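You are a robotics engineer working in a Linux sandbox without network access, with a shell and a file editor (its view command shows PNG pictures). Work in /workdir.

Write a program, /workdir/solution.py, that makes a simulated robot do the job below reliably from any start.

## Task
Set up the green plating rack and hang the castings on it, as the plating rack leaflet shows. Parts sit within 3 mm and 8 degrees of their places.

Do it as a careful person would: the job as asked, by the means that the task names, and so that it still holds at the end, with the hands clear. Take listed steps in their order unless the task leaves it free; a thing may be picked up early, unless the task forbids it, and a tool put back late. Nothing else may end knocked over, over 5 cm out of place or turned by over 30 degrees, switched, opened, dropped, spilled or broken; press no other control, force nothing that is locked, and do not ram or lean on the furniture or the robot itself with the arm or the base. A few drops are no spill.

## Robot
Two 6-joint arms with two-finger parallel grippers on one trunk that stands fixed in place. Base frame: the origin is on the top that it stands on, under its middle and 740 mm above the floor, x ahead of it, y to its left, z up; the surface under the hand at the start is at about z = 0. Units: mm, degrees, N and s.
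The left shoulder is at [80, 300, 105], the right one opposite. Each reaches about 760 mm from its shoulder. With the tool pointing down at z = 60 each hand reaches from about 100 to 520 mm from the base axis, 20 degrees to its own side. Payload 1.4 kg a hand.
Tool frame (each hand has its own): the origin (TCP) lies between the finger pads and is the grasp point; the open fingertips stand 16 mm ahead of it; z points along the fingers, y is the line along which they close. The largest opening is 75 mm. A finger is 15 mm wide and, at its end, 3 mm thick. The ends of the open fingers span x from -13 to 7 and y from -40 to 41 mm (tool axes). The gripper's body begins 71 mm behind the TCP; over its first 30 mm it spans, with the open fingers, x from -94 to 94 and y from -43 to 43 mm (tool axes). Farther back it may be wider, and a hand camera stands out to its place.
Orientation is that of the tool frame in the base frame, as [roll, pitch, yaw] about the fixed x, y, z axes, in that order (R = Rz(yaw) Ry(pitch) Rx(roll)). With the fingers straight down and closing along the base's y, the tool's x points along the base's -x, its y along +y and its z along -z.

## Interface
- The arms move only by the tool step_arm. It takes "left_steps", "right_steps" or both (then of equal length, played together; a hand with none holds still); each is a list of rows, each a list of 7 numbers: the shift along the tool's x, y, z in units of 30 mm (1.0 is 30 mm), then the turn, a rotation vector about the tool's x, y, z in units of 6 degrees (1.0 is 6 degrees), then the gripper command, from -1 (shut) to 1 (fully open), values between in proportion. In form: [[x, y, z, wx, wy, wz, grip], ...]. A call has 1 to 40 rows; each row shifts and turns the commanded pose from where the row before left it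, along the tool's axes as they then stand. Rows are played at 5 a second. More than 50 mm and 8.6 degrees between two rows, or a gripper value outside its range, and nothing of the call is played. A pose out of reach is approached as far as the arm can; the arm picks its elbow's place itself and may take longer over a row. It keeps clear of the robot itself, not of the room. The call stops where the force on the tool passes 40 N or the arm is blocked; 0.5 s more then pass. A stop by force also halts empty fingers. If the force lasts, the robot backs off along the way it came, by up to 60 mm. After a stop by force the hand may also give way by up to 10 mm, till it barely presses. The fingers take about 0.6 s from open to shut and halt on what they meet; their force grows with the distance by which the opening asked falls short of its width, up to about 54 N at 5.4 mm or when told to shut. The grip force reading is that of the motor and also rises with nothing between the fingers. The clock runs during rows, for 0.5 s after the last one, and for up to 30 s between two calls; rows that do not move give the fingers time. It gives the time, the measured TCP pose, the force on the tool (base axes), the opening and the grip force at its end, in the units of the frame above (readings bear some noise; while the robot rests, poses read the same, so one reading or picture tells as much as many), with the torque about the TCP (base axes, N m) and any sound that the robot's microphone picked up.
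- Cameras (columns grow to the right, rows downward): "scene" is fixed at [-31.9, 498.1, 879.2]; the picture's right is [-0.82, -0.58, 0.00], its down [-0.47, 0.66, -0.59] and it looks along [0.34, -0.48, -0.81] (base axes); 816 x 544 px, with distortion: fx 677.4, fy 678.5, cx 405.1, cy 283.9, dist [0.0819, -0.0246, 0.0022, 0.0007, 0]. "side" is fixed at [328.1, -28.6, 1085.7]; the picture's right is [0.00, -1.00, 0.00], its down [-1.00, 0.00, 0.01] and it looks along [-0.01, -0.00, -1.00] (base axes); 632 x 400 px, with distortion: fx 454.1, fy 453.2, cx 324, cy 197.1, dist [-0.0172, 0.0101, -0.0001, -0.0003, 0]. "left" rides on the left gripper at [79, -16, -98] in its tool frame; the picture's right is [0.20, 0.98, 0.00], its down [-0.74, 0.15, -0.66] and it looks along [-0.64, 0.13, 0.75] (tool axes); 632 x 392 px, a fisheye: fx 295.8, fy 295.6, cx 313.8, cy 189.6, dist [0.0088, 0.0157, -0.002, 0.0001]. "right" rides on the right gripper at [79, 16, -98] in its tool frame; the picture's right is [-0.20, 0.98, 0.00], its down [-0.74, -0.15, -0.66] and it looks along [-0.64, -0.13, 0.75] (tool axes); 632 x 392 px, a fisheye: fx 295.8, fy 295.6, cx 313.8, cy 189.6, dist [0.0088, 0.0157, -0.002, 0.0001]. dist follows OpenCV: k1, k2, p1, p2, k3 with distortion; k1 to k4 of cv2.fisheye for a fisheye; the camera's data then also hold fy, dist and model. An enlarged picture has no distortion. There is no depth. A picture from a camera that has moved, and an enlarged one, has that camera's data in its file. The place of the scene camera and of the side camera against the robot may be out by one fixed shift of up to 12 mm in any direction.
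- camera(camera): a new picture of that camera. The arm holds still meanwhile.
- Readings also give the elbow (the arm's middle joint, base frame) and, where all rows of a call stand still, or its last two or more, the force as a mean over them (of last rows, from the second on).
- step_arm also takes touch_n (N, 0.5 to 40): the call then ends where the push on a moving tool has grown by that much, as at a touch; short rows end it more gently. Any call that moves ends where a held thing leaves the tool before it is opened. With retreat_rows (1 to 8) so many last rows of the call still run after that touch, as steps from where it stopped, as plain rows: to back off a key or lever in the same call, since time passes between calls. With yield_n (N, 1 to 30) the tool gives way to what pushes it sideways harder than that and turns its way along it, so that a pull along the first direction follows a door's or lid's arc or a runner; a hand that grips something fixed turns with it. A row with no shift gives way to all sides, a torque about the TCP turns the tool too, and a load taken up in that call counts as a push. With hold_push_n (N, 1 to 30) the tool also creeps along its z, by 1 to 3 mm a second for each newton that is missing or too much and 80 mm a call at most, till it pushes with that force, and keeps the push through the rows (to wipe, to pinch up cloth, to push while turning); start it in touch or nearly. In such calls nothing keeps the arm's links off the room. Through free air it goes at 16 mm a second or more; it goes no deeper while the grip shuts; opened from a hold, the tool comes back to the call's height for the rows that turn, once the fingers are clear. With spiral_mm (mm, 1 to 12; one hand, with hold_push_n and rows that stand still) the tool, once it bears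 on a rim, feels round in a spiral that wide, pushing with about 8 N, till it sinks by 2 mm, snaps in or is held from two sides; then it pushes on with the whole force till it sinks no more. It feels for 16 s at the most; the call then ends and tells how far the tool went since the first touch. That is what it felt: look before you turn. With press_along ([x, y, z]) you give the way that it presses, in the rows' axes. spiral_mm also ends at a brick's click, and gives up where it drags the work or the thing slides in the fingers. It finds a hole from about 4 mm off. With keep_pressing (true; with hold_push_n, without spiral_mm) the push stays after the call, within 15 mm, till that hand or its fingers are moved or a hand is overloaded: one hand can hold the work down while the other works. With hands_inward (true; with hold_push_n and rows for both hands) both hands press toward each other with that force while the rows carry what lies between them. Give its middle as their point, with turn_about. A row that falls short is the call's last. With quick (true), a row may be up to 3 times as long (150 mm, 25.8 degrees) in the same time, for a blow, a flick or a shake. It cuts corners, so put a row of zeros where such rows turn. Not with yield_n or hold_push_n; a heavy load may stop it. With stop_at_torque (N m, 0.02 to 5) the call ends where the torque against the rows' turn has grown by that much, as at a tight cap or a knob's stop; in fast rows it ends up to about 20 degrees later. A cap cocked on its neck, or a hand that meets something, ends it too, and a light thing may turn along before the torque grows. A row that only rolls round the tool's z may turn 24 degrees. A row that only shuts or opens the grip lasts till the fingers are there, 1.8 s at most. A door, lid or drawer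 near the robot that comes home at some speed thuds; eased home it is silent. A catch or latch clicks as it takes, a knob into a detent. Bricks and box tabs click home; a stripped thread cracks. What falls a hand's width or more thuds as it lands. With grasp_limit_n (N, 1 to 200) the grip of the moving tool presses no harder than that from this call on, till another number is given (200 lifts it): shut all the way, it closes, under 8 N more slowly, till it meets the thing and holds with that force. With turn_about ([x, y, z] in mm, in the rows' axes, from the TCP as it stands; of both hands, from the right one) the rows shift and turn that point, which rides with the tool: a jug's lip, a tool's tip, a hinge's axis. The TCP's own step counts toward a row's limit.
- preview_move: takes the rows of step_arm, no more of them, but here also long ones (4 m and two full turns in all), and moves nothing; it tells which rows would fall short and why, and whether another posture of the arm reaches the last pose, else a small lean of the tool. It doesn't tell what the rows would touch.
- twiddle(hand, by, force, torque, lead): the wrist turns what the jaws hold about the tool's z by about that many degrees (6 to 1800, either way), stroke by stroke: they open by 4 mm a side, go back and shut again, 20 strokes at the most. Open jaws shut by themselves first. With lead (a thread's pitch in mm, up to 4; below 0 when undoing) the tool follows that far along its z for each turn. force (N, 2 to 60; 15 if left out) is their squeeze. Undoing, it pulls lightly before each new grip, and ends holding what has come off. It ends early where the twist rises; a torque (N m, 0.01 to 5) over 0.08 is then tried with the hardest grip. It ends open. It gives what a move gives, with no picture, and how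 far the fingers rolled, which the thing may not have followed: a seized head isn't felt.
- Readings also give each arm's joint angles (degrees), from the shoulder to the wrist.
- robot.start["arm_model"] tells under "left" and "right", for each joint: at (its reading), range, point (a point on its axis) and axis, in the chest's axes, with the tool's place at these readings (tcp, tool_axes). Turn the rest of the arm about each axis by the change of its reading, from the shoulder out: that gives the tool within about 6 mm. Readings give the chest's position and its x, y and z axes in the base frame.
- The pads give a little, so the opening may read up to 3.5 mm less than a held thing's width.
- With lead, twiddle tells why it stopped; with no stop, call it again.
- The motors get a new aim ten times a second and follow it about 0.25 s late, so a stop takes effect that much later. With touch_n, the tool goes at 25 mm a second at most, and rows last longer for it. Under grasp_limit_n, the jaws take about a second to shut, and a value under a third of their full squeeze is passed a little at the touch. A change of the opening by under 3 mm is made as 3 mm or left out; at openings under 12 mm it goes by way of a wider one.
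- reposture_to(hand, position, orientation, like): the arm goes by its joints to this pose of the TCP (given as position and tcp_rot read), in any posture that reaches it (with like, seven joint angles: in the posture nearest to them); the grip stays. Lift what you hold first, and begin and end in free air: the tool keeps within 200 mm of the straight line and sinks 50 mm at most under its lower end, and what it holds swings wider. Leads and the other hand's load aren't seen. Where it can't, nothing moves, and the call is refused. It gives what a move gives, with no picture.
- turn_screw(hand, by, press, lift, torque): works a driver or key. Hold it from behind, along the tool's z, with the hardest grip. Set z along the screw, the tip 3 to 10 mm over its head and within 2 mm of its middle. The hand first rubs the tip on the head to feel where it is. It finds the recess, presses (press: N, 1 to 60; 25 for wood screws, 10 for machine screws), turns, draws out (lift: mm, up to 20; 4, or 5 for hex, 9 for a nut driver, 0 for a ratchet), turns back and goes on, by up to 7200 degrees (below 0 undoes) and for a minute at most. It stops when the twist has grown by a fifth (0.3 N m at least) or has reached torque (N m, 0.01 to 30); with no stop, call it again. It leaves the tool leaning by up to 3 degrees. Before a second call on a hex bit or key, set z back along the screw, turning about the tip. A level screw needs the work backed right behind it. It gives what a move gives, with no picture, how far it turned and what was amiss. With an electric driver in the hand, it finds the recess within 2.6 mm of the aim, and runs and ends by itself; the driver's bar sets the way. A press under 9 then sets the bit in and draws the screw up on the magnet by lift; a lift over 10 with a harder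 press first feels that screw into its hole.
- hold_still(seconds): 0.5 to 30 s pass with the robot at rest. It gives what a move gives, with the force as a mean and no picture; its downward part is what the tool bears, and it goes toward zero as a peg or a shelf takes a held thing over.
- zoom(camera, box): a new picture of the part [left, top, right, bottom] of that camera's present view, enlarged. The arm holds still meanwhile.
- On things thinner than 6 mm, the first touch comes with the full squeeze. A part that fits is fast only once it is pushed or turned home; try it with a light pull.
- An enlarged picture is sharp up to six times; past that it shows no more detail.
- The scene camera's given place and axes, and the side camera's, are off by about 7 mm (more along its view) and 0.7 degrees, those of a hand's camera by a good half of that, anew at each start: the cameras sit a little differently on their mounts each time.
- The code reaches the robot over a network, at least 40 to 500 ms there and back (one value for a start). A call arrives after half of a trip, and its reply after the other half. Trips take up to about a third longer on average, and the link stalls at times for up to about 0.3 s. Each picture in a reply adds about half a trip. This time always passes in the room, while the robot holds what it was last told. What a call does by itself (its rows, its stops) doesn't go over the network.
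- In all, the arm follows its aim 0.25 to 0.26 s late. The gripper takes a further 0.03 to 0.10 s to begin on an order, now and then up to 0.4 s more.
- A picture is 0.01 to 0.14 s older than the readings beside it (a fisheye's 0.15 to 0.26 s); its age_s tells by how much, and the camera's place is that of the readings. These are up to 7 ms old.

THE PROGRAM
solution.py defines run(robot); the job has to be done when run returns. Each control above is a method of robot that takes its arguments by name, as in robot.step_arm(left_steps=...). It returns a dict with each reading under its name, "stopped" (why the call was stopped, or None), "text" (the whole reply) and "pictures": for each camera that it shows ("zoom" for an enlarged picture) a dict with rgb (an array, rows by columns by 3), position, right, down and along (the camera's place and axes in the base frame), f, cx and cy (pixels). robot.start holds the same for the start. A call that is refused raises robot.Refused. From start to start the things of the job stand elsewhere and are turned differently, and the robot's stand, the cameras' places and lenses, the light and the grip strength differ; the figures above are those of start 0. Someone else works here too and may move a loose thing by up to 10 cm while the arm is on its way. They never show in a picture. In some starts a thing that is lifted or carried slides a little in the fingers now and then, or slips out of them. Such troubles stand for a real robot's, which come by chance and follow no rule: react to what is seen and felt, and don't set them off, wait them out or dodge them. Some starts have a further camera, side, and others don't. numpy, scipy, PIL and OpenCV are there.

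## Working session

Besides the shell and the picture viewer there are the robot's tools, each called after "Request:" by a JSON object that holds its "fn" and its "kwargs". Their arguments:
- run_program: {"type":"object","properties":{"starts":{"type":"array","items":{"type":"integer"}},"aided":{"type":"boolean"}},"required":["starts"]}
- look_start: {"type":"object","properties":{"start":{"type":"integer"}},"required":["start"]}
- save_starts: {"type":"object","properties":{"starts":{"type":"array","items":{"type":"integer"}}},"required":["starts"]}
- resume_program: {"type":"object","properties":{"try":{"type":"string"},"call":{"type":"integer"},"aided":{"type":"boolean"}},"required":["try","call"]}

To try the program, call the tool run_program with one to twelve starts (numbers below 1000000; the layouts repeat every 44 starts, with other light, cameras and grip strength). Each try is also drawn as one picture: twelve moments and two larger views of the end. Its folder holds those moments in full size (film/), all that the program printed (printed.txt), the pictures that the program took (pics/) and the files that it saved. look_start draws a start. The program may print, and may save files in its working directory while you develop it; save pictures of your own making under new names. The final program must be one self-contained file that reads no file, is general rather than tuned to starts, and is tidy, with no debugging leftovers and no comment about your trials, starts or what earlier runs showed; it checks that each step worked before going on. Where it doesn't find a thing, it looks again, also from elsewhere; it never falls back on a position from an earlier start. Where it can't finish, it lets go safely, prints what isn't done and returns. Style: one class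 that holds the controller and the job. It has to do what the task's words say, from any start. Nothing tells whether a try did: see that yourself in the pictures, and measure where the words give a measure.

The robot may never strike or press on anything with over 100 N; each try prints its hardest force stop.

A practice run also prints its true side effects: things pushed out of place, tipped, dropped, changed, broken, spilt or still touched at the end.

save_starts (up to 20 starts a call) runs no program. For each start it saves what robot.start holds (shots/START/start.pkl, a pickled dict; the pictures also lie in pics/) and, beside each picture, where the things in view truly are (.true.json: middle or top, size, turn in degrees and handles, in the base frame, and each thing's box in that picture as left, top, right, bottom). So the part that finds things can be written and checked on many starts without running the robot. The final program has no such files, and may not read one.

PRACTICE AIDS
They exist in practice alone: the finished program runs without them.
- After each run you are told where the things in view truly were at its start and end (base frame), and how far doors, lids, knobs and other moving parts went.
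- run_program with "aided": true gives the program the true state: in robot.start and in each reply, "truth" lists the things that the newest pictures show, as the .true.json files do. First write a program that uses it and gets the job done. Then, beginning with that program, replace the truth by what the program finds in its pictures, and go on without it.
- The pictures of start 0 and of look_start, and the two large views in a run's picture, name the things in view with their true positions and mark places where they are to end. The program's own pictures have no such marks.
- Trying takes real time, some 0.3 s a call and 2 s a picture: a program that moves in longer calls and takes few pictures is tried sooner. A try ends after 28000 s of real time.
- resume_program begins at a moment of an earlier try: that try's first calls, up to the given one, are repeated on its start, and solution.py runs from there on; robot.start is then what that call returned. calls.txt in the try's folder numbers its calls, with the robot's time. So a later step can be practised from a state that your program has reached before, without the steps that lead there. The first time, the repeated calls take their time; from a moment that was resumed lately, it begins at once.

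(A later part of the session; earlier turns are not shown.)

View /workdir/m.png

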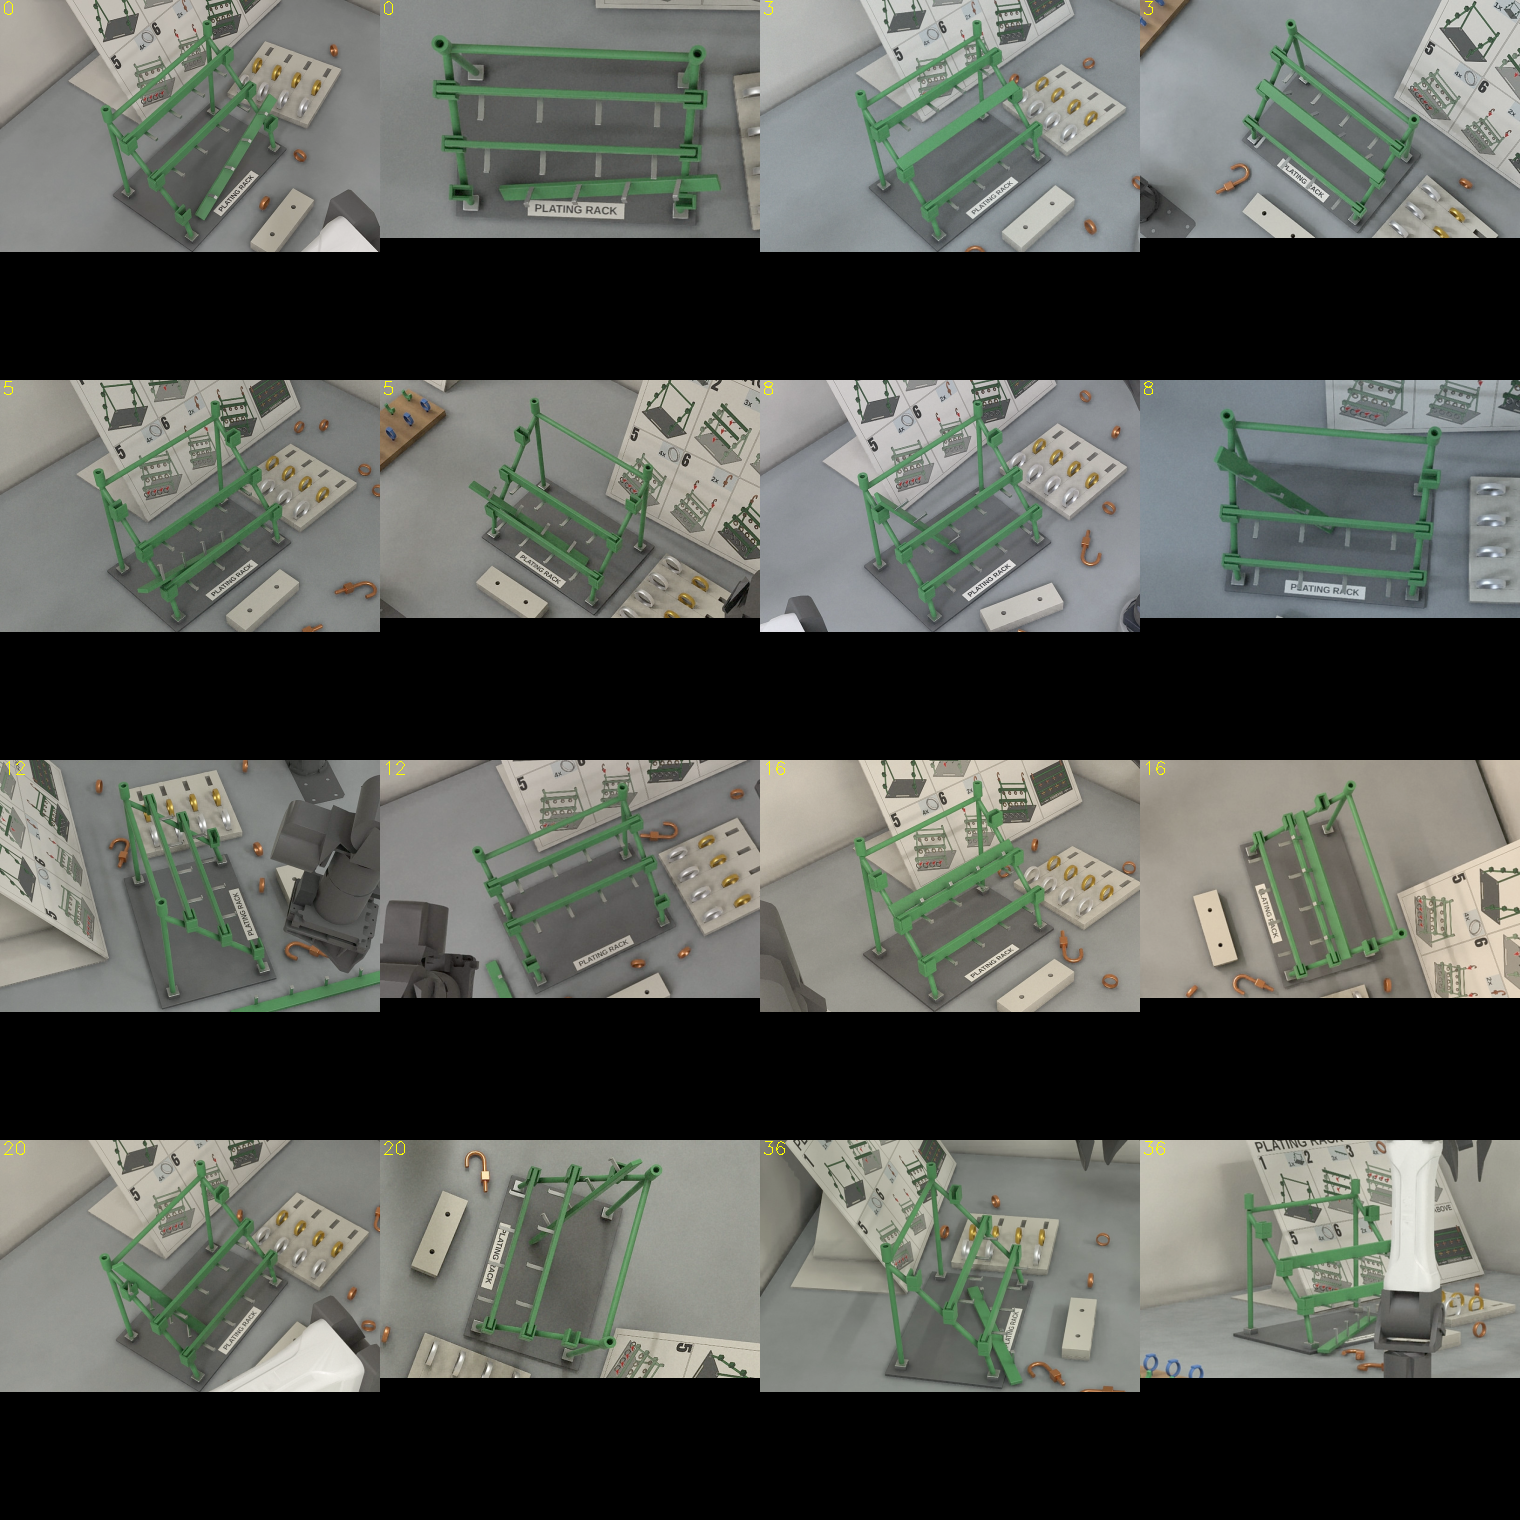

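```bash
cd /workdir && cat src/p2.py
```

```text
# ---------------------------------------------------------------- fitting shapes to pictures
# A view is a picture without distortion: rgb, f, centre, the camera's pose, and a mask of what the robot hides.

EDGE_STRENGTH = {'green': .03, 'copper': .035, 'gold': .035, 'silver': .014, 'pale': .02, 'dark': .03}
# Pixels by which blur and glare may fatten or thin a whole outline.  On a finger's wedge that would hide a shift.
BLEED = {**dict.fromkeys(EDGE_STRENGTH, 1.), 'dark': .02}
GOOD_SCORE = {'green': .5, 'copper': .42, 'gold': .45, 'silver': .42}


def pixels(view, local):
    return local[..., :2] / np.maximum(local[..., 2:], 1) * view.f + view.centre


def project(view, points):
    return pixels(view, apply(inv(view.pose), points))


def ground(view, pixel, height):
    """Where the ray through a pixel is at that height."""
    ray = view.pose[:3, :3] @ np.r_[pixel - view.centre, view.f]
    return view.pose[:3, 3] + ray * (height - view.pose[2, 3]) / min(ray[2], -1e-3)


def sample(image, at, outside=0):
    return cv2.remap(image, at.astype(np.float32), None, cv2.INTER_LINEAR, borderValue=outside)


def clipped(hull, level):
    """The part of a hull in which `level`, given at its corners, is positive."""
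    keep = level > 0
    if keep.all() or not keep.any():
        return hull[keep]
    shares = level[keep] / (level[keep] - level[~keep, None])
    crossings = hull[keep] + (hull[~keep, None] - hull[keep]) * shares[..., None]
    return np.unique(np.vstack([hull[keep], *crossings]), axis=0)


def paint(view, hulls, pose=np.eye(4), mask=None, before=None):
    """Marks the pixels that these hulls cover, optionally only with what is nearer than the point `before`."""
    mask = np.zeros(view.rgb.shape[:2], np.uint8) if mask is None else mask
    limit = np.array([0, 0, 1e5]) if before is None else apply(inv(view.pose), before)
    for hull in apply(inv(view.pose) @ pose, hulls):
        hull = clipped(hull, hull[:, 2] - 15)
        hull = clipped(hull, (limit - hull) @ limit)
        if len(hull):
            corners = (8 * pixels(view, hull)).round().astype(np.int32)
            cv2.fillConvexPoly(mask, cv2.convexHull(corners), 1, cv2.LINE_8, 3)
    return mask


def grown(mask, by):
    return cv2.dilate(mask, np.ones((2 * int(by) + 1,) * 2, np.uint8))


def tint(view, colour):
    """A picture that is the brighter the more a pixel has of this colour."""
    if colour not in view.cache:
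        red, green, blue = cv2.split(cv2.GaussianBlur(view.rgb.astype(np.float32), (0, 0), .9))
        if colour == 'green':
            value = (green - np.maximum(red, blue)) / (green + 30)
        elif colour in ('copper', 'gold'):
            value = (red - blue) / (red + blue + 25)
        elif colour == 'silver':
            value = np.log(red + green + blue + 90) + 2 * (blue - red) / (red + blue + 100)
        else:
            value = np.log(red + green + blue + 90) * (-1 if colour == 'dark' else 1)
        view.cache[colour] = value
    return view.cache[colour]


def colour_response(view, colour, at, normals):
    """How well the picture shows, at each pixel in `at`, an edge of that colour with that row's normal (1: just)."""
    if ('slope', colour) not in view.cache:
        value = tint(view, colour) / (-8 * EDGE_STRENGTH[colour])
        view.cache['slope', colour] = np.dstack([cv2.Sobel(value, -1, 1, 0), cv2.Sobel(value, -1, 0, 1)])
    slope = sample(view.cache['slope', colour], at)
    nx, ny = normals.astype(np.float32).T[:, :, None]
    across, along = slope[..., 0] * nx + slope[..., 1] * ny, slope[..., 1] * nx - slope[..., 0] * ny
    return (abs(across) if colour == 'silver' else across) - .8 * abs(along)


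def edge_response(view, shape, points, at, normals):
    """The same for the edges at these points of a shape."""
    response, bare = colour_response(view, shape.colour, at, normals), points[:, 0] < shape.coloured_from
    if bare.any():
        response[bare] = colour_response(view, 'silver', at[bare], normals[bare])
    return response


def outline(view, shape, pose, hidden):
    """The visible points of a shape's outline: in its own frame, as pixels, with their outward normals."""
    to_camera = inv(view.pose) @ pose
    edges = np.vstack([shape.edges, shape.edges])
    rays = unit(edges[:, :3] - inv(to_camera)[:3, 3])
    normals = unit(np.cross(edges[:, 3:6], rays)) * np.repeat([[1], [-1]], len(shape.edges), 0)
    keep = np.ones(len(edges), bool)
    for limit in (edges[:, 6:9], edges[:, 9:12]):
        glancing = shape.sheen * (edges[:, 12] > .4) * ((rays * limit).sum(1) > 0) * (abs(limit[:, 0]) < .5)
        keep &= (normals * limit).sum(1) >= glancing
    points = (edges[:, :3] + normals * edges[:, 12:])[keep]
    normals = unit(normals[keep] @ to_camera[:2, :3].T)
    local = apply(to_camera, points)
    at = pixels(view, local)
    keep = np.nonzero((local[:, 2] > 20) & (at > 5).all(1) & (at < np.subtract(hidden.shape[::-1], 6)).all(1))[0]
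    covered = paint(view, shape.hulls, pose, hidden.copy())
    for step in (1.7, 3.5):
        probe = (at[keep] + step * normals[keep]).round().astype(int)
        keep = keep[covered[probe[:, 1], probe[:, 0]] == 0]
    return points[keep], at[keep], normals[keep]


def outline_length(view, shape, pose):
    """How many points a shape's outline would have if nothing hid it and the picture had no border."""
    roomy = Bag(f=view.f, pose=view.pose, centre=view.centre + 800 - project(view, pose[:3, 3]))
    return max(1, len(outline(roomy, shape, pose, np.zeros((1600, 1600), np.uint8))[0]))


def sensitivity(view, pose, points, normals):
    """How far each point's pixel moves along its normal for a small motion of the shape."""
    to_camera = inv(view.pose) @ pose
    local = apply(to_camera, points)
    rows = np.c_[normals, -(normals * local[:, :2]).sum(1) / local[:, 2]] * view.f / local[:, 2:] @ to_camera[:3, :3]
    return np.c_[rows, np.radians(np.cross(points, rows))]


def slide(view, shape, pose, cov, hidden):
    """Moves a pose, within what its covariance allows, by the shift in the picture that suits its outline best."""
    points, at, normals = outline(view, shape, pose, hidden)
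    if len(points) < 12:
        return 0., pose
    moves = sensitivity(view, pose, np.tile(points.mean(0), (2, 1)), np.eye(2))
    blur = moves @ cov @ moves.T + np.eye(2)
    reach = np.minimum(np.ceil(1.5 * np.sqrt(np.diag(blur))), 45)
    shifts = 2 * np.mgrid[-reach[0]:reach[0] + 1, -reach[1]:reach[1] + 1].transpose(1, 2, 0)
    some = slice(None, None, 1 + len(at) // 160)
    motions = cov @ moves.T @ inv(blur) @ shifts.reshape(-1, 2).T
    moved = np.dstack([sensitivity(view, pose, points[some], np.tile(axis, (len(at[some]), 1))).astype(np.float32)
                       @ motions.astype(np.float32) for axis in np.eye(2)])
    response = edge_response(view, shape, points[some], at[some, None].astype(np.float32) + moved, normals[some])
    score = cv2.GaussianBlur(np.clip(response, 0, 1.5).mean(0).reshape(shifts.shape[:2]), (0, 0), .8)
    score = score * np.exp(-.03 * (shifts @ inv(blur) * shifts).sum(-1))
    return score.max(), pose @ frame(*motions[:, score.argmax()])


def nearest_edges(view, shape, points, at, normals, reach):
    """For each outline pixel, how far along its normal the likeliest edge lies, and whether there is one."""
    steps = np.arange(-reach - 1., reach + 2)
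    response = edge_response(view, shape, points, at[:, None] + steps[:, None] * normals[:, None], normals)
    before, here, after = response[:, :-2], response[:, 1:-1], response[:, 2:]
    merit = ((here >= before) & (here > after) & (here > 1)) * np.sqrt(abs(here)) * np.exp(-(steps[1:-1] / reach) ** 2)
    best = np.arange(len(at)), merit.argmax(1)
    bend = np.minimum(before[best] - 2 * here[best] + after[best], -1e-6)
    return steps[1:-1][best[1]] + np.clip((before[best] - after[best]) / (2 * bend), -.5, .5), merit[best] > 0


def fit(view, shape, guess, cov, hidden, reaches=(12, 9, 7, 5, 4, 3), start=None):
    """Fits a shape's pose to a view.  The score is the share of its visible outline that lies on an edge."""
    pose = slide(view, shape, guess, cov, hidden)[1] if start is None else start
    prior = information = inv(cov)
    for reach in reaches:
        points, at, normals = outline(view, shape, pose, hidden)
        count = len(points)
        if count < 12:
            return Bag(pose=guess, cov=cov, score=0., count=count)
        offsets, found = nearest_edges(view, shape, points, at, normals, reach)
        points, normals, targets = points[found], normals[found], (at + offsets[:, None] * normals)[found]
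        for _ in range(3):
            misses = ((targets - project(view, apply(pose, points))) * normals).sum(1)
            weights = (3 / reach) ** 2 / (1 + (4 * misses / reach) ** 2) / 2
            rows = sensitivity(view, pose, points, normals)
            telling = (rows - weights @ rows / (weights.sum() + BLEED[shape.colour] ** -2)).T * weights
            information = telling @ rows + prior
            pull = telling @ misses - prior @ twist(inv(guess) @ pose)
            pose = pose @ frame(*np.linalg.solve(information, pull))
    return Bag(pose=pose, cov=inv(information), score=(abs(misses) < 1.5).sum() / count, count=count)


def best_fit(view, shape, guesses, sigmas, hidden):
    """The best fit from several guesses, each uncertain by `sigmas` in upright axes."""
    starts = []
    for guess in guesses:
        cov = spread(sigmas, inv(guess) @ frame(*guess[:3, 3]))
        starts.append((*slide(view, shape, guess, cov, hidden), guess, cov))
    starts.sort(key=lambda start: -start[0])
    fits = [fit(view, shape, guess, cov, hidden, start=pose) for _, pose, guess, cov in starts[:4]]
    return max(fits, key=lambda found: found.score * found.count / (found.count + 30))


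def likeliest(fits, colour, margin=.12):
    """The first of these fits unless it lacks that margin and a later one is clearly better; None if none is good."""
    best = Bag(score=-1.)
    for found in fits:
        if found.score > best.score + .12 or found.score > GOOD_SCORE[colour] > best.score:
            best = found
        if best.score > GOOD_SCORE[colour] + margin:
            break
    return best if best.score > GOOD_SCORE[colour] else None


def support(view, shape, pose, hidden):
    """How strongly the picture shows a shape's outline just where it is."""
    points, at, normals = outline(view, shape, pose, hidden)
    if len(at) < 8:
        return 0.
    near = at[:, None] + np.arange(-1.5, 1.6)[:, None] * normals[:, None]
    return np.clip(edge_response(view, shape, points, near, normals).max(1), 0, 2).mean()


def stands_out(view, shape, pose, hidden):
    """Whether a shape has more of its colour than what is around it.  A silver outline alone also fits a hole."""
    body = paint(view, shape.hulls, pose)
    inside, around = (tint(view, shape.colour)[mask > hidden] for mask in (body, grown(body, 7) - grown(body, 2)))
    return min(len(inside), len(around)) > 10 and np.percentile(inside, 70) - np.percentile(around, 70) > .05


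def changes(view, before):
    """The pixels that differ from an earlier view by more than a shadow; their `marks` are the same four points."""
    new, warp = tint(view, 'pale'), cv2.getPerspectiveTransform(before.marks, view.marks)
    old = cv2.warpPerspective(tint(before, 'pale'), warp, new.shape[::-1], borderMode=cv2.BORDER_REPLICATE)
    shift = cv2.phaseCorrelate(*(image - cv2.blur(image, (9, 9)) for image in (old, new)))[0]
    change = new - ndimage.shift(old, np.clip(shift[::-1], -2, 2), order=1, mode='nearest')
    return (change > .08) | (change < -.3)


def filled(view, shape, pose, hidden, pixel_mask):
    """How much more of a mask lies within a shape's outline than around it."""
    body = paint(view, shape.hulls, pose)
    inside, around = (pixel_mask[mask > hidden] for mask in (body, grown(body, 7) - grown(body, 2)))
    return (inside.sum() + 30) / (len(inside) + 60) - around.sum() / (len(around) + 60)


def bar_ends_show(view, pose, hidden):
    """Whether the green goes as far as a bar's ends and no farther.  Its outline also fits one prong along."""
    body = grown(paint(view, SHAPES['bar'].hulls, pose), 4)
    for middle in (-136, -92, 92, 136):
        within = abs(middle) < 100
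        at = project(view, apply(pose, np.mgrid[0:1, middle - 13:middle + 14:2, -6:7:6].reshape(3, -1).T))[None]
        green = sample(tint(view, 'green'), at)[sample(hidden if within else hidden | body, at, 1) == 0]
        if len(green) > 11 and (np.percentile(green, 75 if within else 50) > .1) != within:
            return False
    return True


def prong_tips_show(view, pose, hidden):
    """From -1 to 1: whether the prongs' tips are grey where they stand in front of a bar's green face."""
    if apply(inv(pose), view.pose[:3, 3])[0] > -25:
        return 0.
    face = paint(view, [CORNERS * [0, 114, 8] - [3, 0, 0]], pose)
    tips = paint(view, [CORNERS * [0, 1.5, 1.7] + [-25, y, -6.2] for y in PRONGS], pose) > hidden
    return np.sign(.08 - tint(view, 'green')[tips & (face > 0)]).sum() / (tips.sum() + 10)


def by_prong_tips(view, pose, hidden):
    """A bar's pose, shifted or turned end for end if its prongs' tips show clearly better so."""
    poses = [pose] + [pose @ frame(y=shift, rx=turn) for shift in np.arange(-24, 25, 1.5) for turn in (0, 180)]
    shown = np.array([prong_tips_show(view, other, hidden) for other in poses])
    return poses[shown.argmax()] if shown.max() > max(.2, shown[0] + .6) else pose


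def tumbled_bar(view, pose, hidden):
    """The fit for a bar that lies about here, on whichever face or edge; None unless it is beyond doubt."""
    guesses = [frame(z=4) @ pose @ frame(rz=turn) @ frame(ry=roll) for turn in (0, 180) for roll in range(0, 360, 20)]
    fits = [best_fit(view, CLOSE_UPS['bar'], [guess], [6, 6, 4, 6, 6, 2], hidden) for guess in guesses]
    fits = [found for found in fits if found.score > .85 and found.count > 100]
    for found in fits:
        found.pose = by_prong_tips(view, found.pose, hidden)
        found.merit = found.score * found.count ** .3 * (2 + prong_tips_show(view, found.pose, hidden))
    return max(fits, key=lambda found: found.merit, default=None)


def rack_guesses(view, unseen=0.):
    """Level poses at which the rack's frame covers the most green; what the robot hides counts as `unseen`."""
    blur = 4 * view.f / max(250, norm(view.pose[:3, 3] - [350, 0, 100]))
    green = cv2.resize((tint(view, 'green') > .12).astype(np.uint8), None, fx=.5, fy=.5)
    green = cv2.morphologyEx(green, cv2.MORPH_TOPHAT, np.ones((2 * int(2.5 * blur) + 1,) * 2, np.uint8))
    nearness = np.exp(-np.square(cv2.distanceTransform(1 - green, cv2.DIST_L2, 3) / blur))
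    nearness = np.pad(np.maximum(nearness, unseen * cv2.resize(view.hidden, green.shape[::-1])), 1)
    places = np.mgrid[150:600:9., -500:500:9., 0:1].reshape(3, -1).T
    to_camera, guesses = inv(view.pose), []
    for yaw in range(0, 360, 6):
        points = apply(to_camera @ frame(rz=yaw), SHAPES['frame'].balls[::7, :3])
        at = pixels(view, points + (places @ to_camera[:3, :3].T)[:, None]) / 2 + 1.5
        at = np.clip(at, 0, np.subtract(nearness.shape[::-1], 1)).astype(int)
        score = nearness[at[..., 1], at[..., 0]].mean(1)
        guesses.append((score.max(), frame(*places[score.argmax()], rz=yaw)))
    return [pose for _, pose in sorted(guesses, key=lambda guess: -guess[0])[:4]]


def tray_guesses(view, hidden, allowed):
    """Level poses on these cells of the map at which the tray covers a light square, if possible with gold on it."""
    at = project(view, MAP_CELLS + [0, 0, 12])
    seen = sample(hidden, at, 1) == 0
    if not (seen & allowed).any():
        return []
    light = sample(tint(view, 'pale'), at)
    light = np.clip(light - np.percentile(light[seen & (norm(MAP_CELLS, axis=-1) < 700)], 35), 0, .3)
    cells = np.mgrid[-33:34, -33:34, 0:1][..., 0].transpose(1, 2, 0) * MAP_CELL

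    def mean(image, area, unseen=0.):
        total, weight = cv2.split(cv2.filter2D(np.float32(np.dstack([image * seen, seen])), -1, area / area.sum()))
        return (total + .15 * unseen) / (weight + .15)

    scores = []
    for yaw in range(0, 90, 5):
        x, y, _ = apply(frame(rz=-yaw), cells).transpose(2, 0, 1)
        steps = [mean(light, (abs(out - 64) < 12) & (abs(along) < 76))
                 - mean(light, (abs(out - 92) < 12) & (abs(along) < 76), .05)
                 for out, along in ((x, y), (-x, y), (y, x), (-y, x))]
        scores.append(np.sum(steps, 0) + np.min(steps, 0))
    gold = mean(sample(tint(view, 'gold'), at) > .2, norm(cells, axis=-1) < 66)
    best = (np.max(scores, 0) + np.minimum(10 * gold, .2)) * allowed
    peaks = np.argwhere((best == ndimage.maximum_filter(best, 25)) & (best > .2))
    return [frame(*MAP_CELLS[cell], rz=5 * np.argmax(scores, 0)[cell])
            for cell in sorted(map(tuple, peaks), key=lambda cell: -best[cell])[:3]]


def table_and_clutter(view):
    """The pixels that show the bare table, something light or coloured on it, and plain surfaces of another colour."""
    tints = np.dstack([tint(view, 'pale'), 4 * tint(view, 'copper'), tint(view, 'green')])
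    smooth = cv2.GaussianBlur(tints, (0, 0), 1.)
    slope = np.sqrt((cv2.Sobel(smooth, -1, 1, 0) ** 2 + cv2.Sobel(smooth, -1, 0, 1) ** 2).sum(-1)) / 8
    near = (paint(view, [CORNERS * [180, 380, 0] + [270, 0, 0]]) > 0) & (view.hidden == 0)
    calm = (slope < max(.011, 1.8 * np.median(slope[near]))) & (view.hidden == 0)
    off = smooth - np.median(smooth[near & calm], 0)
    light, colour = off[..., 0], norm(off[..., 1:], axis=-1)
    labels, count = ndimage.label(ndimage.binary_opening(calm & (colour < .13) & (abs(light) < .42), np.ones((5, 5))))
    typical = np.bincount(labels[(light > -.15) & (colour < .06)], minlength=count + 1)
    table = (typical > 80) & (typical > .25 * np.bincount(labels.ravel()))
    bare = ndimage.binary_dilation(table[labels] & (labels > 0), iterations=2)
    return bare, ~bare & ((light > -.1) | (colour > .1) & (light > -.35)), calm & (colour > .1)


def blobs(view, mask, height):
    """The patches of a mask as they would lie at that height: middle, heading, length, width and mean colour."""
    count, labels, stats, _ = cv2.connectedComponentsWithStats(
        cv2.morphologyEx(mask.astype(np.uint8), cv2.MORPH_CLOSE, np.ones((3, 3), np.uint8)))
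    for label in range(1, count):
        if stats[label, cv2.CC_STAT_AREA] < 20:
            continue
        rows, columns = np.nonzero(labels == label)
        rays = np.c_[np.c_[columns, rows] - view.centre, np.full(len(rows), view.f)] @ view.pose[:3, :3].T
        if (unit(rays)[:, 2] > -.3).any():
            continue
        spots = view.pose[:2, 3] + rays[:, :2] * (height - view.pose[2, 3]) / rays[:, 2:]
        middle, sides, angle = cv2.minAreaRect(spots.astype(np.float32))
        yield Bag(middle=np.r_[middle, height], heading=angle + 90 * (sides[1] > sides[0]), length=max(sides),
                  width=min(sides), rgb=view.rgb[rows, columns].mean(0))
```

```bash
cd /workdir && sed -n 1,248p src/p4.py
```

```text
    # ------------------------------------------------------------ looking

    def camera_pose(self, name):
        if name in self.fixed:
            return self.fixed[name]
        arm = self.arms[name == 'right']
        return self.tool_pose(arm) @ arm.mount

    def raw_pixels(self, name, points):
        """Where points lie in a camera's own, distorted picture, and which of them are inside it."""
        lens, local = self.lenses[name], apply(inv(self.camera_pose(name)), points)
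        local[:, 2] = np.maximum(local[:, 2], norm(local[:, :2], axis=1) / (1.1 if name in self.fixed else 5))
        matrix = np.array([[lens['f'], 0, lens['cx']], [0, lens.get('fy', lens['f']), lens['cy']], [0, 0, 1.]])
        dist = np.array(lens.get('dist', np.zeros(5)), float)
        model = cv2.fisheye if len(dist) == 4 else cv2
        at = model.projectPoints(local[:, None], np.zeros(3), np.zeros(3), matrix, dist)[0][:, 0]
        return at, ((at > 0) & (at < lens['rgb'].shape[1::-1])).all(1)

    def take_view(self, name, middle, size, focal_limit=np.inf, before=None):
        """An enlarged picture of that part of the camera's own."""
        whole = np.array(self.lenses[name]['rgb'].shape[1::-1])
        largest = whole if name in self.fixed else whole[[1, 1]]
        size = largest * np.clip((size / largest).max(), whole[0] / 6 / largest[0], 1)
        corner = np.clip(middle - size / 2, 0, whole - size)
        picture = self.robot.zoom(camera=name, box=[int(v) for v in (*corner, *(corner + size))])['pictures']['zoom']
        scale = min(1., focal_limit / picture['f'])
        view = Bag(name=name, rgb=cv2.resize(picture['rgb'], None, fx=scale, fy=scale, interpolation=cv2.INTER_AREA),
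                   f=picture['f'] * scale, centre=(np.array([picture['cx'], picture['cy']]) + .5) * scale - .5,
                   pose=self.camera_pose(name), cache={})
        view.hidden = self.robot_mask(view, before=before)
        return view

    def robot_mask(self, view, postures=None, before=None):
        """What the robot covers in a view, as it stands or with these arms, joint readings and tool poses."""
        postures = postures or [(arm, arm.q, self.tool_pose(arm)) for arm in self.arms]
        balls = np.vstack([MAST] + [self.body_balls(arm, q, tool, 0, 0)
                                    for arm, q, tool in postures if arm.name != view.name])
        balls = balls[(balls[:, 3] > 15) & (apply(inv(view.pose), balls[:, :3])[:, 2] > balls[:, 3])]
        hulls = balls[:, None, :3] + balls[:, None, 3:] * 1.15 * unit([*CORNERS, *np.eye(3), *-np.eye(3)])
        mask = paint(view, hulls, before=before)
        for arm, _, tool in postures:
            mask |= grown(paint(view, hand_shape(arm.opening).hulls, tool),
                          1.5 + view.f / norm((tool - view.pose)[:3, 3]))
        return mask

    def look_at(self, name, points, margin, detail=5):
        """A view of these points and so many mm around them, with at most `detail` pixels a mm."""
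        at, inside = self.raw_pixels(name, points)
        if not inside.any():
            inside[:] = True
        camera = self.camera_pose(name)[:3, 3]
        rays = np.asarray(points)[inside] - camera
        distance, farthest = np.percentile(norm(rays, axis=1), [50, 100])
        low, high = at[inside].min(0), at[inside].max(0)
        return self.take_view(name, (low + high) / 2, high - low + 2 * margin * self.lenses[name]['f'] / distance,
                              detail * distance, camera + unit(rays.mean(0)) * farthest)

    def wide_views(self, name):
        width, height = self.lenses[name]['rgb'].shape[1::-1]
        middles = [width / 2] if name in self.fixed else [.37 * width, .63 * width]
        return [self.take_view(name, np.array([x, height / 2]), np.array([width, height])) for x in middles]

    def masked(self, view, *shown, margin=2):
        """What the robot and the known things, other than tray, block and those `shown`, cover in a view."""
        mask = np.zeros_like(view.hidden)
        for thing in self.things:
            if SHAPES[thing.kind].colour != 'pale' and all(thing is not x for x in shown):
                paint(view, SHAPES[thing.kind].hulls, thing.pose, mask)
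        return grown(mask, margin) | view.hidden

    def masked_for(self, view, part):
        """What hides a part in a view, or would be taken for it."""
        mask, colour = np.zeros_like(view.hidden), SHAPES[part.kind].colour
        for thing in self.things:
            if thing is not part:
                shape = SHAPES[thing.kind]
                alike = colour == shape.colour or {colour, shape.colour} == {'copper', 'gold'}
                paint(view, shape.hulls, thing.pose, mask, None if alike else part.pose[:3, 3])
        return grown(mask, 2) | view.hidden

    def carry_along(self):
        """Brings up to date the poses of the rack, of what is on it and of what the hands hold."""
        self.rack.pose = frame(*self.errors[-3:-1], rz=self.errors[-1])
        for thing in self.things:
            if thing.seat:
                thing.pose = self.rack.pose @ thing.on_rack
        for arm in self.arms:
            if arm.held:
                arm.held.pose = self.tool_pose(arm) @ arm.hold

    # ------------------------------------------------------------ the rack as a gauge

    def doubt_rack(self, shift, turn):
        self.errors_cov[-3:, -3:] += np.diag(np.square([shift, shift, turn]))

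    def move_rack_to(self, pose):
        self.errors[-3:] = *pose[:2, 3], heading(pose)
        self.doubt_rack(8, 2)
        self.carry_along()

    def find_rack(self):
        """Looks for the frame anywhere on the table."""
        for y in (0, 150, -200):
            self.uncover(frame(350, y))
            for name in sorted(self.fixed, reverse=True):
                guesses = rack_guesses(self.wide_views(name)[0], .55)
                for guess in guesses:
                    view = self.look_at(name, apply(guess, SHAPES['frame'].balls[:, :3]), 40)
                    found = best_fit(view, SHAPES['frame'], guesses, [9, 9, 9, .7, .7, 4], view.hidden)
                    if found.score > .6 and found.score * found.count > 190:
                        self.move_rack_to(found.pose)
                        return
        raise Setback('the rack is not to be seen')

    def check_rack(self):
        """Looks for the frame anew if the last overviews don't show it where it was."""
        fits = [fit(view, SHAPES['frame'], self.rack.pose, spread([2.5, 2.5, .5, .1, .1, .5]),
                    self.masked(view, self.rack), (4, 3))
                for view in self.overviews]
        found = max(fits, key=lambda found: found.count)
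        if found.count > 150 and (found.score < .6 or norm((found.pose - self.rack.pose)[:3, 3]) > 6):
            self.find_rack()

    def gauge_shape(self):
        """The frame together with the bars that sit in it."""
        frame_shape, bar = SHAPES['frame'], SHAPES['bar']
        shifts = [thing.seat.pose[:3, 3] for thing in self.seated('bar')]
        edges = bar.edges[abs(bar.edges[:, 1]) < 96][::2]
        return union([Bag(edges=frame_shape.edges, hulls=frame_shape.hulls, boxes=[])]
                     + [Bag(edges=edges + np.r_[shift, np.zeros(10)], hulls=bar.hulls + shift, boxes=[])
                        for shift in shifts], 'green')

    def error_rows(self, pose_for):
        """How a pose that depends on the errors moves with each of them."""
        back = inv(pose_for(self.errors))
        return np.array([twist(back @ pose_for(self.errors + nudge)) / .05
                         for nudge in .05 * np.eye(len(self.errors))]).T

    def correct_arm(self, arm, seen, surveyed):
        """Corrects an arm's errors by how far from its surveyed place the hand sees a point."""
        rider = inv(self.tool_pose(arm)) @ frame(*seen)
        rows = self.error_rows(lambda errors: self.tool_pose(arm, errors=errors) @ rider)[:3]
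        weight, miss = inv(rows @ self.errors_cov @ rows.T + np.diag(np.square([2.5, 2.5, 1.2]))), surveyed - seen
        gain = self.errors_cov @ rows.T @ weight
        self.errors += gain @ miss / max(1, np.sqrt(miss @ weight @ miss / 15))
        self.errors_cov -= gain @ rows @ self.errors_cov
        self.carry_along()

    def sight_rack(self, arm, near=None):
        """Measures the rack with a hand's camera, which corrects both the rack's pose and the arm's errors."""
        arm.trim = np.eye(4)
        self.carry_along()
        points, lens = apply(self.rack.pose, SHAPES['frame'].balls[:, :3]), self.lenses[arm.name]
        if near is None:
            at, inside = self.raw_pixels(arm.name, points)
            column = np.clip(at[inside, 0].mean() - lens['cx'], -70, 70) if inside.any() else 0
            view = self.take_view(arm.name, np.array([lens['cx'] + column, lens['cy']]), np.full(2, np.inf))
        else:
            points = np.vstack([points[norm(points - near, axis=1) < 135], near + 25 * CORNERS])
            view = self.look_at(arm.name, points, 8)
        shape = self.gauge_shape()

        def seen(errors):
            return inv(self.tool_pose(arm, errors=errors) @ arm.mount) @ frame(*errors[-3:-1], rz=errors[-1])

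        before = self.errors.copy(), self.errors_cov.copy()
        for doubt, noise in (((.2, .05), .4), ((1, .3), 1.2), ((6, 2), 1.2), (None, 1.2)):
            if doubt:
                self.doubt_rack(*doubt)
            else:
                self.move_rack_to(best_fit(view, shape, rack_guesses(view), [6, 6, 2, .5, .5, 4], view.hidden).pose)
            rows = self.error_rows(seen)
            cov = rows @ self.errors_cov @ rows.T + spread([noise] * 3 + [noise / 3] * 3, inv(seen(self.errors)))
            found = fit(view, shape, self.rack.pose, cov, self.masked(view, self.rack, *self.seated('bar')),
                        (20, 15, 11, 8, 6, 4, 3, 3))
            change = twist(inv(self.rack.pose) @ found.pose)
            if found.score > .55 and found.count > 40 and change @ inv(cov) @ change < 30:
                gain = self.errors_cov @ rows.T @ inv(cov)
                self.errors += gain @ change
                self.errors_cov -= gain @ (cov - found.cov) @ gain.T
                self.carry_along()
                view.pose = self.rack.pose @ inv(found.pose) @ view.pose
                arm.trim = inv(self.tool_pose(arm)) @ view.pose @ inv(arm.mount)
                self.carry_along()
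                return view
        self.errors, self.errors_cov = before
        self.carry_along()
        raise Setback(f'the {arm.name} hand does not see the rack where it was')

    def sight_fingers(self, arm):
        """Measures how a hand's camera sits on it."""
        shape, tool = hand_shape(arm.opening), self.tool_pose(arm)
        view = self.look_at(arm.name, apply(tool, shape.edges[:, :3]), 13)
        carry, nothing = carrier(arm.mount), np.zeros_like(view.hidden)
        cov = carry @ arm.mount_cov @ carry.T
        loose = cov + spread([.2, .2, .6, .05, .05, .05], arm.mount)
        starts = [slide(view, shape, tool @ frame(*depth * arm.mount[:3, 2]), loose, nothing)
                  for depth in np.linspace(-4.5, 4.5, 15) * np.sqrt(arm.mount_cov[2, 2])]
        found = fit(view, shape, tool, loose, nothing, (16, 12, 9, 7, 5, 4, 3),
                    max(starts, key=lambda start: start[0])[1])
        if found.score > .6:
            gain = cov @ inv(loose)
            arm.mount = inv(frame(*gain @ twist(inv(tool) @ found.pose))) @ arm.mount
            arm.mount_cov = inv(carry) @ (cov - gain @ (loose - found.cov) @ gain.T) @ inv(carry).T

    def viewpoints(self, arm):
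        """Postures, well clear of everything and unlike each other, from which a hand sees the whole rack."""
        others = self.robot_balls([self.other(arm)])
        rng, middle, good = np.random.default_rng(0), apply(self.rack.pose, [0, 0, 110]), []
        for q in rng.uniform([-75, -22, 70, 25, -45, -80], [75, 25, 125, 82, 45, 80], (2500, 6)):
            tool = self.tool_pose(arm, q)
            seen = apply(inv(tool @ arm.mount), middle)
            if 230 < norm(seen) < 430 and (abs(seen[:2] / seen[2] - [0, -.15]) < [.45, .25]).all() and seen[2] > 0:
                balls = self.body_balls(arm, q, tool, 75)
                midway = (middle[1] + 300 * arm.side) / 2
                sideways = abs(balls[:, 1] - midway).max() - abs(middle[1] - midway)
                if balls[:, 2].min() > 105 and sideways < 90 and balls[:, 0].max() < middle[0] + 30 \
                        and self.gap(balls, others - [0, 0, 0, 20], enough=45) >= 45:
                    good.append(q)
        chosen = sorted(good, key=lambda q: norm(q - arm.q))[:1]
        while good and len(chosen) < 7:
            chosen.append(max(good, key=lambda q: min(norm(q - taken) for taken in chosen)))
        return chosen

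    def calibrate_arm(self, arm):
        sightings = 0
        for q in self.viewpoints(arm):
            try:
                self.travel(arm, q, 75)
                if arm.mount_cov[2, 2] > .5 ** 2:
                    self.sight_fingers(arm)
                self.sight_rack(arm)
                sightings += 1
            except Setback as setback:
                print(setback)
            if sightings == 5:
                break
        self.park(arm)

    def gauged_view(self, name):
        """A fixed camera's view of the rack, with the camera's pose measured against it; None if that fails."""
        view = self.look_at(name, apply(self.rack.pose, SHAPES['frame'].balls[:, :3]), 30)
        cov = spread([8, 8, 10, .6, .6, .6], inv(self.rack.pose) @ view.pose)
        found = fit(view, self.gauge_shape(), self.rack.pose, cov, self.masked(view, self.rack, *self.seated('bar')))
        view.pose = self.rack.pose @ inv(found.pose) @ view.pose
        view.marks = np.float32(project(view, apply(self.rack.pose, CORNERS[1::2] * PLATE)))
        return view if found.score > .5 and found.count > 200 else None
```

```bash
cd /workdir && ./lg.sh 68.12 | grep -E "DROP|PRINT|  ?->|TOUCH|MISS| is \[" | cut -c1-150 | grep -v settle | awk '!/ is \[/ || !(p++%2)' | head -60; sed -n 177,248p src/p3.py
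```

```text
[66] -> left [246 176 9.] grasp [0 62 13 120 120 -15.] via False 3.3
[70] is [251.0, 165.0, 9.0, 4.0, 0]
[79] DROP 0 26 [-71 8 148 -5 -4 3.]
[79] PRINT dropped 
[103] -> left [295 230 9.] grasp [0 59 14 126 126 -2.] via False 4.2
[106] is [299.0, 219.0, 9.0, .0, 0]
[153] PRINT the bar does not go into its seat 
[157] TOUCH 7.5 [1.8 -.4 -7.3 0 .2 .1] F [4.5, -.8, 5.9]
[181] -> left [397 161 9.] grasp [0 59 14 126 126 -2.] via False 5.8
[184] is [402.0, 150.0, 9.0, 1.0, 0]
[248] PRINT the bar does not go into its seat 
[253] TOUCH .2 [-.3 .4 -.2 0 .1 -.2] F [.1, -.7, 2.6]
[288] -> left [305 201 9.] grasp [0 62 13 120 120 -15.] via False 4.0
[291] is [315.0, 191.0, 9.0, 31.0, 0]
[366] PRINT the bar does not go into its seat 
[371] TOUCH .1 [-.8 -.6 0 -.1 -.4 .3] F [-.1, -.4, 2.6]
[395] -> left [486 120 9.] grasp [0 62 13 120 120 -15.] via False 5.3
[398] is [485.0, 111.0, 9.0, -29.0, 0]
[463] MISS bar [-1.6 -.8 1.9] [2.6 .9] yaw -0 TRUE [-.1 1 -.1 0 .]
[491] MISS bar [-.9 .2 1.] [1.3 1.] yaw -0 TRUE [-.1 1 -.1 0 .]
[491] -> left [418 309 9.] grasp [0 62 13 120 120 -15.] via False 8.8
[494] is [420.0, 299.0, 9.0, -13.0, 0]
[517] MISS bar [-.8 .7 .4] [1.1 1.] yaw -0 TRUE [-.1 1 -.1 0 .]
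[517] -> right [255 -9 13.] grasp [0 -49 -14 0 0 90.] via (array([260., 280., 3.]), 60) 46.3
[521] is [268.0, 2.0, 19.0, -78.0, 90]
[521] PRINT the bar is not where it was 
[545] -> right [263 3 7.] grasp [-13 47 0 -79 51 -51.] via (array([305., -400., 3.]), -90) 52.3
[551] is [268.0, 2.0, 19.0, -78.0, 90]
[554] PRINT something is in the way to the bar 
[571] -> right [263 3 7.] grasp [-13 47 0 -79 51 -51.] via (array([215., 160., 3.]), -90) 56.6
[576] is [268.0, 3.0, 19.0, -78.0, 90]
[592] TOUCH -1.0 [.4 .1 .9 -.3 -.1 .3] F [2.2, 6.1, 5.8]
[595] -> left [216 160 3.] grasp [-14 -55 0 -69 69 -69.] via False 13.2
[601] is [219.0, 160.0, 14.0, -180.0, 90]
[624] MISS bar [.1 -.7 .] [.7 .2] yaw -0 TRUE [-.1 -1 -.1 0 .]
[632] PRINT a bar is not in its seat 
[653] -> right [170 -253 3.] grasp [-14 99 0 -74 62 -62.] via (array([260., -400., 3.]), -90) 91.2
[659] is [176.0, -254.0, 14.0, 117.0, 90]
[671] TOUCH -2.5 [.4 -.5 2.4 .3 0 -.1] F [-.4, -1.4, 4.7]
[674] -> right [260 -401 3.] grasp [-13 -52 0 -63 78 -78.] via (array([215., 160., 3.]), 90) 77.3
[679] is [267.0, -399.0, 14.0, -180.0, 90]
[695] TOUCH -1.9 [.1 .8 2 -.1 0 .1] F [-1.0, 1.5, 5.2]
    def __init__(self, robot):
        self.robot = robot
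        self.lenses = dict(robot.start['pictures'])
        self.fixed = {name: self.given_pose(lens) for name, lens in self.lenses.items() if name in ('scene', 'side')}
        size = len(ARM_GUESS)
        self.arms = [self.new_arm('left', 1, slice(0, size)), self.new_arm('right', -1, slice(size, 2 * size))]
        self.read(robot.start)
        self.errors = np.r_[ARM_GUESS, ARM_GUESS, 0, 0, 0]  # those of both arms, then the rack's x, y and heading
        self.errors_cov = np.diag(np.square(np.r_[ARM_SIGMAS, ARM_SIGMAS, 15, 15, 2]))
        self.seats = seats()
        self.rack = Bag(kind='frame', pose=np.eye(4), seat=None)
        self.things = []
        self.tries = []
        self.empty_places = []
        self.set_aside = []
        self.busy = None
        self.in_doubt = True
        self.searched_all = False
        self.overviews = []
        self.backdrops = {}
        self.clutter_depth = np.full((MAP_HIGH - MAP_LOW) // MAP_CELL, -200., np.float32)
        self.clutter_tall = np.zeros(self.clutter_depth.shape, bool)
        self.open_table = np.zeros(self.clutter_depth.shape, bool)
        self.plain = np.zeros(self.clutter_depth.shape, bool)
        self.walls = ConvexHull(HOME_GROUND).equations
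        self.arm_room = 30.
        self.daring = 0.  # how much of its margins a hand may use up to get at a part in a narrow place

    @staticmethod
    def given_pose(lens):
        pose = frame(*lens['position'])
        pose[:3, :3] = Rotation.from_matrix(np.array([lens['right'], lens['down'], lens['along']]).T).as_matrix()
        return pose

    def new_arm(self, name, side, part):
        start = self.robot.start
        tool = frame(*start[name + '_position'])
        tool[:3, :3] = Rotation.from_euler('xyz', start[name + '_tcp_rot'], degrees=True).as_matrix()
        q = angles_for(side, tool)
        return Bag(name=name, side=side, part=part, q=q, aim=q.copy(), play=np.zeros(6), grip=75., opening=75.,
                   mount=inv(tool) @ self.given_pose(self.lenses[name]), mount_cov=spread([2.2, 2.2, 4.5, .2, .2, .3]),
                   trim=np.eye(4), lag=LAG_GUESS, lag_cov=np.diag(np.square(LAG_SIGMAS)), told=None,
                   held=None, hold=None, first_hold=None, width=0., in_step=False, way_out=[], came_by=[],
                   body_room=12., bumps=[])

    # ------------------------------------------------------------ moving an arm

    def read(self, reply):
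        for arm in self.arms:
            arm.told = [float(angle) for angle in reply[arm.name + '_joint angles']]
            q = (np.delete(arm.told, 2) - [0, 0, 0, 0, 90, 0]) * [-arm.side, 1, 1, 1, -arm.side, -arm.side]
            frames = chain(arm.side, q)
            rows = jacobian(frames, frames[-1, :3, 3])[:3]
            q += rows.T @ np.linalg.solve(rows @ rows.T + np.eye(3), reply[arm.name + '_position'] - frames[-1, :3, 3])
            arm.play = np.clip(arm.play + np.where(abs(q - arm.q) > .08, q - arm.q, 0) / .18, -1, 1)
            arm.q, arm.opening = q, reply[arm.name + '_gripper_width']

    def tool_pose(self, arm, q=None, errors=None):
        """Where the tool truly is, now or at the joint readings q."""
        q, play = (arm.q, arm.play) if q is None else (q, 0)
        own = (self.errors if errors is None else errors)[arm.part]
        true = q + own[:6] + own[6:12] * gravity(chain(arm.side, q)) + own[12:18] * play
        return frame(*own[24:]) @ chain(arm.side, true)[-1] @ frame(*own[18:24]) @ arm.trim

    def solve(self, arm, pose):
        """The joint readings at which the tool truly has this pose."""
        q = ideal = angles_for(arm.side, pose)
        for _ in range(3):
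            if leeway(q) > -10:
                q = q + ideal - angles_for(arm.side, self.tool_pose(arm, q))
        return q
```

```bash
cd /workdir && ./w.sh 68.12 110 153 | cut -c1-130 | grep -vE "rack \[|travel" | head -50; echo ...; ./w.sh 68.12 606 633 | cut -c1-130 | grep -vE "rack \[|travel" | head -44
```

```text
[110] grip 0 5.2 
[112] fit#130 held cbar .89 n101 [-.09 -.02 .08 .36 .27 .13]
[112] seat_part left bar
[115] fit#131 rack green .92 n248 [-.29 -.01 -1.02 .05 .05 -.04]
[115] fit#132 held cbar .77 n69 [-.08 .69 -.28 1.05 .05 -.05]
[117] fit#133 rack green .89 n134 [-1.8 -.31 -1.4 -.07 .24 .11]
[118] fit#134 rack green .94 n242 [-.11 .17 -.06 -.05 .07 .03]
[118] fit#135 held cbar .83 n60 [-.08 -.07 .74 -.55 .04 -.05]
[118] fit#136 refit cbar .93 n256 [-.41 -.93 -.11 -1.32 -.52 -.21]
[118] seen True [.1 -6.9 28.4] TRUE [-12.1 7 -16.1 3 16.]
[119] settle 0 [-.1 -1.5 .6 -.3 0 .1] -> [-.1 -1.5 .6 -.3 0 .1] F [-2.5, 4.2, -3.0]
[121] settle 1 [.7 -1.3 6.2 -.3 -.1 .1] -> [.3 -1.7 2.5 -.4 0 .1] F [.0, -.4, 1.1]
[123] BLOCKED [0 -2.3 9.1 -1.4 .1 .2] TRUE [.9 0 16.9 0 8.] F [-2.2, 4.5, .8]
[124] settle 0 [.4 -.4 1.3 0 .1 .1] -> [.4 -.4 1.3 0 .1 .1] F [-1.5, 2.9, -3.9]
[128] fit#137 rack green .92 n248 [-.91 -.37 -.21 -.03 .12 -.16]
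[128] fit#138 held cbar .73 n70 [.11 .1 6.65 -5.66 -.01 -.14]
[130] fit#139 rack green .92 n219 [1.09 .3 .81 .05 -.13 .12]
[131] fit#140 rack green .94 n234 [-1.12 -.14 .01 .02 .1 -.2]
[131] fit#141 held cbar .77 n56 [-.06 -1.24 1.36 -1.22 -.03 -.11]
[131] fit#142 refit cbar .94 n282 [-.47 -.46 -.18 -.43 -.63 .05]
[131] seen True [.1 -6.6 29.7] TRUE [-12.1 7 -16.1 3 16.]
[132] settle 0 [.6 -.4 1.4 -.1 0 .1] -> [.6 -.4 1.4 -.1 0 .1] F [-2.8, 5.0, -2.0]
[135] settle 2 [1.1 -1.5 3.4 -.3 -.1 .1] -> [.6 -.1 .6 -.1 .2 .1] F [2.5, -2.4, 4.0]
[137] BLOCKED [.1 -1.4 9.3 -.9 -.1 .3] TRUE [.9 1 15.9 1 8.] F [-2.1, 5.4, 1.5]
[138] settle 0 [.4 0 .7 0 0 .2] -> [.4 0 .7 0 0 .2] F [-2.2, 3.0, -3.0]
[141] fit#143 rack green .91 n244 [-.82 1.28 -.56 .17 .1 .01]
[141] fit#144 held cbar .74 n65 [.5 -.34 4.08 -3.77 -.06 -.01]
[143] fit#145 rack green .90 n209 [.34 .07 .4 .04 -.03 .06]
[144] fit#146 rack green .92 n230 [-.27 .66 .07 .13 .02 -.07]
[144] fit#147 held cbar .69 n65 [.08 1.72 3.83 -3.13 -.01 -.02]
[144] fit#148 refit cbar .91 n282 [-.01 -.71 -.93 -.51 -.23 .22]
[144] seen True [-.5 -4.4 30.7] TRUE [-12.1 7 -16.1 3 16.]
[145] settle 0 [-.5 -.5 .8 -.3 -.1 .3] -> [-.5 -.5 .8 -.3 -.1 .3] F [-3.3, 4.8, -2.3]
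[149] settle 3 [.3 -.6 4.9 -.2 -.1 -.] -> [.3 -.3 3.3 -.2 0 .1] F [-2.9, 4.2, 1.5]
[151] BLOCKED [.3 -.9 9.4 -1 .1 .2] TRUE [.9 1 16.9 1 8.] F [-1.9, 5.2, 1.5]
[152] settle 0 [1.2 -2.1 -.9 -.6 -.3 .1] -> [1.2 -2.1 -.9 -.6 -.3 .1] F [-.8, 3.0, -3.5]
[153] !! seat_part the bar does not go into its seat
[153] PRINT the bar does not go into its seat 
[153] recover
[153] set_down left
...
[606] fit#599 held cbar .98 n94 [-.66 -1 -.06 .06 .58 .33]
[606] seat_part left bar
[610] fit#600 rack green .81 n246 [-1.98 .32 -.55 -.27 .15 .09]
[610] fit#601 held cbar 1.00 n45 [.39 .32 -.17 -.13 .1 .03]
[612] fit#602 rack green .92 n434 [-1.16 -.19 -.42 .09 .16 .21]
[613] fit#603 rack green .74 n254 [-.62 -.28 -.02 -.28 .07 .18]
[613] fit#604 held cbar .98 n66 [.07 .14 .11 .05 -.3 .19]
[613] fit#605 refit cbar .92 n130 [-.39 -.49 -.98 -.89 .14 -.15]
[613] seen True [.3 4 29.] TRUE [-.1 4 29.9 0 3.]
[615] settle 1 [0 .1 -4.1 .8 .1 -.] -> [0 0 -.2 0 -.2 -.] F [-.7, -.2, -.7]
[616] settle 0 [.2 -.7 2 -.4 -.2 -.1] -> [.2 -.7 2 -.4 -.2 -.1] F [.1, -.2, 1.2]
[619] fit#606 rack green .93 n509 [-.88 -.05 -.12 .03 .1 .05]
[620] fit#607 rack green .82 n257 [-.06 -.05 -.89 -.06 .18 .03]
[620] fit#608 held cbar .93 n73 [-.18 .5 1.04 .84 -.68 .49]
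[620] fit#609 refit cbar .84 n99 [.58 -.46 .05 .08 .38 -.81]
[620] seen True [-.1 -.8 2.8] TRUE [-.1 -1 2.9 0 1.]
[620] before [-.1 .7 2.8 .5 -.5 .] TRUE [-.1 -1 2.9 0 1.]
[621] grip 28.0 28.4 TRUE [-.1 -1 -.1 0 .]
[622] inspect left bar
[623] fit#610 rack green .90 n627 [-.78 -.09 .02 .02 .07 .02]
[624] fit#611 rack green .83 n375 [-.79 -.34 -.95 -.12 .17 .04]
[624] fit#612 at_rack cbar .95 n205 [-.49 .02 -2.66 -.5 -.21 .03]
[624] fit#613 refit cbar .87 n176 [.65 .06 -.13 -.07 .62 -.17]
[624] MISS bar [.1 -.7 .] [.7 .2] yaw -0 TRUE [-.1 -1 -.1 0 .]
[624] review
[627] fit#614 gauged_view green v278scene .88 n734 [-1.16 .31 -.56 -.02 .01 -.05]
[628] fit#615 gauged_view green v279side .87 n786 [-.98 .87 .39 .01 -.08 -.06]
[628] look_closer bar
[630] fit#622 rack green .80 n340 [-.13 .01 -.11 -.02 .02 -.12]
[631] fit#623 rack green .76 n351 [-1.53 -1.43 -2.61 -.29 .26 -.04]
[632] fit#624 rack green .80 n339 [-.12 -.13 -.07 -.03 .02 -.04]
[632] fit#625 at_rack cbar .22 n179 [.87 -.12 -.26 .43 -.16 -.3]
[632] fit#626 at_rack cbar .23 n177 [1.89 3.83 2.31 -1.68 -.01 .17]
[632] PRINT a bar is not in its seat 
[632] REVIEW bar [.2 .7 .2] 1 yaw -0 s0.97 TRUE [-.1 0 -.1 0 .]
[632] REVIEW bar [-.1 -.7 .2] 0 yaw -0 s0.94 TRUE [-.1 -1 -.1 0 .]
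[632] review
```

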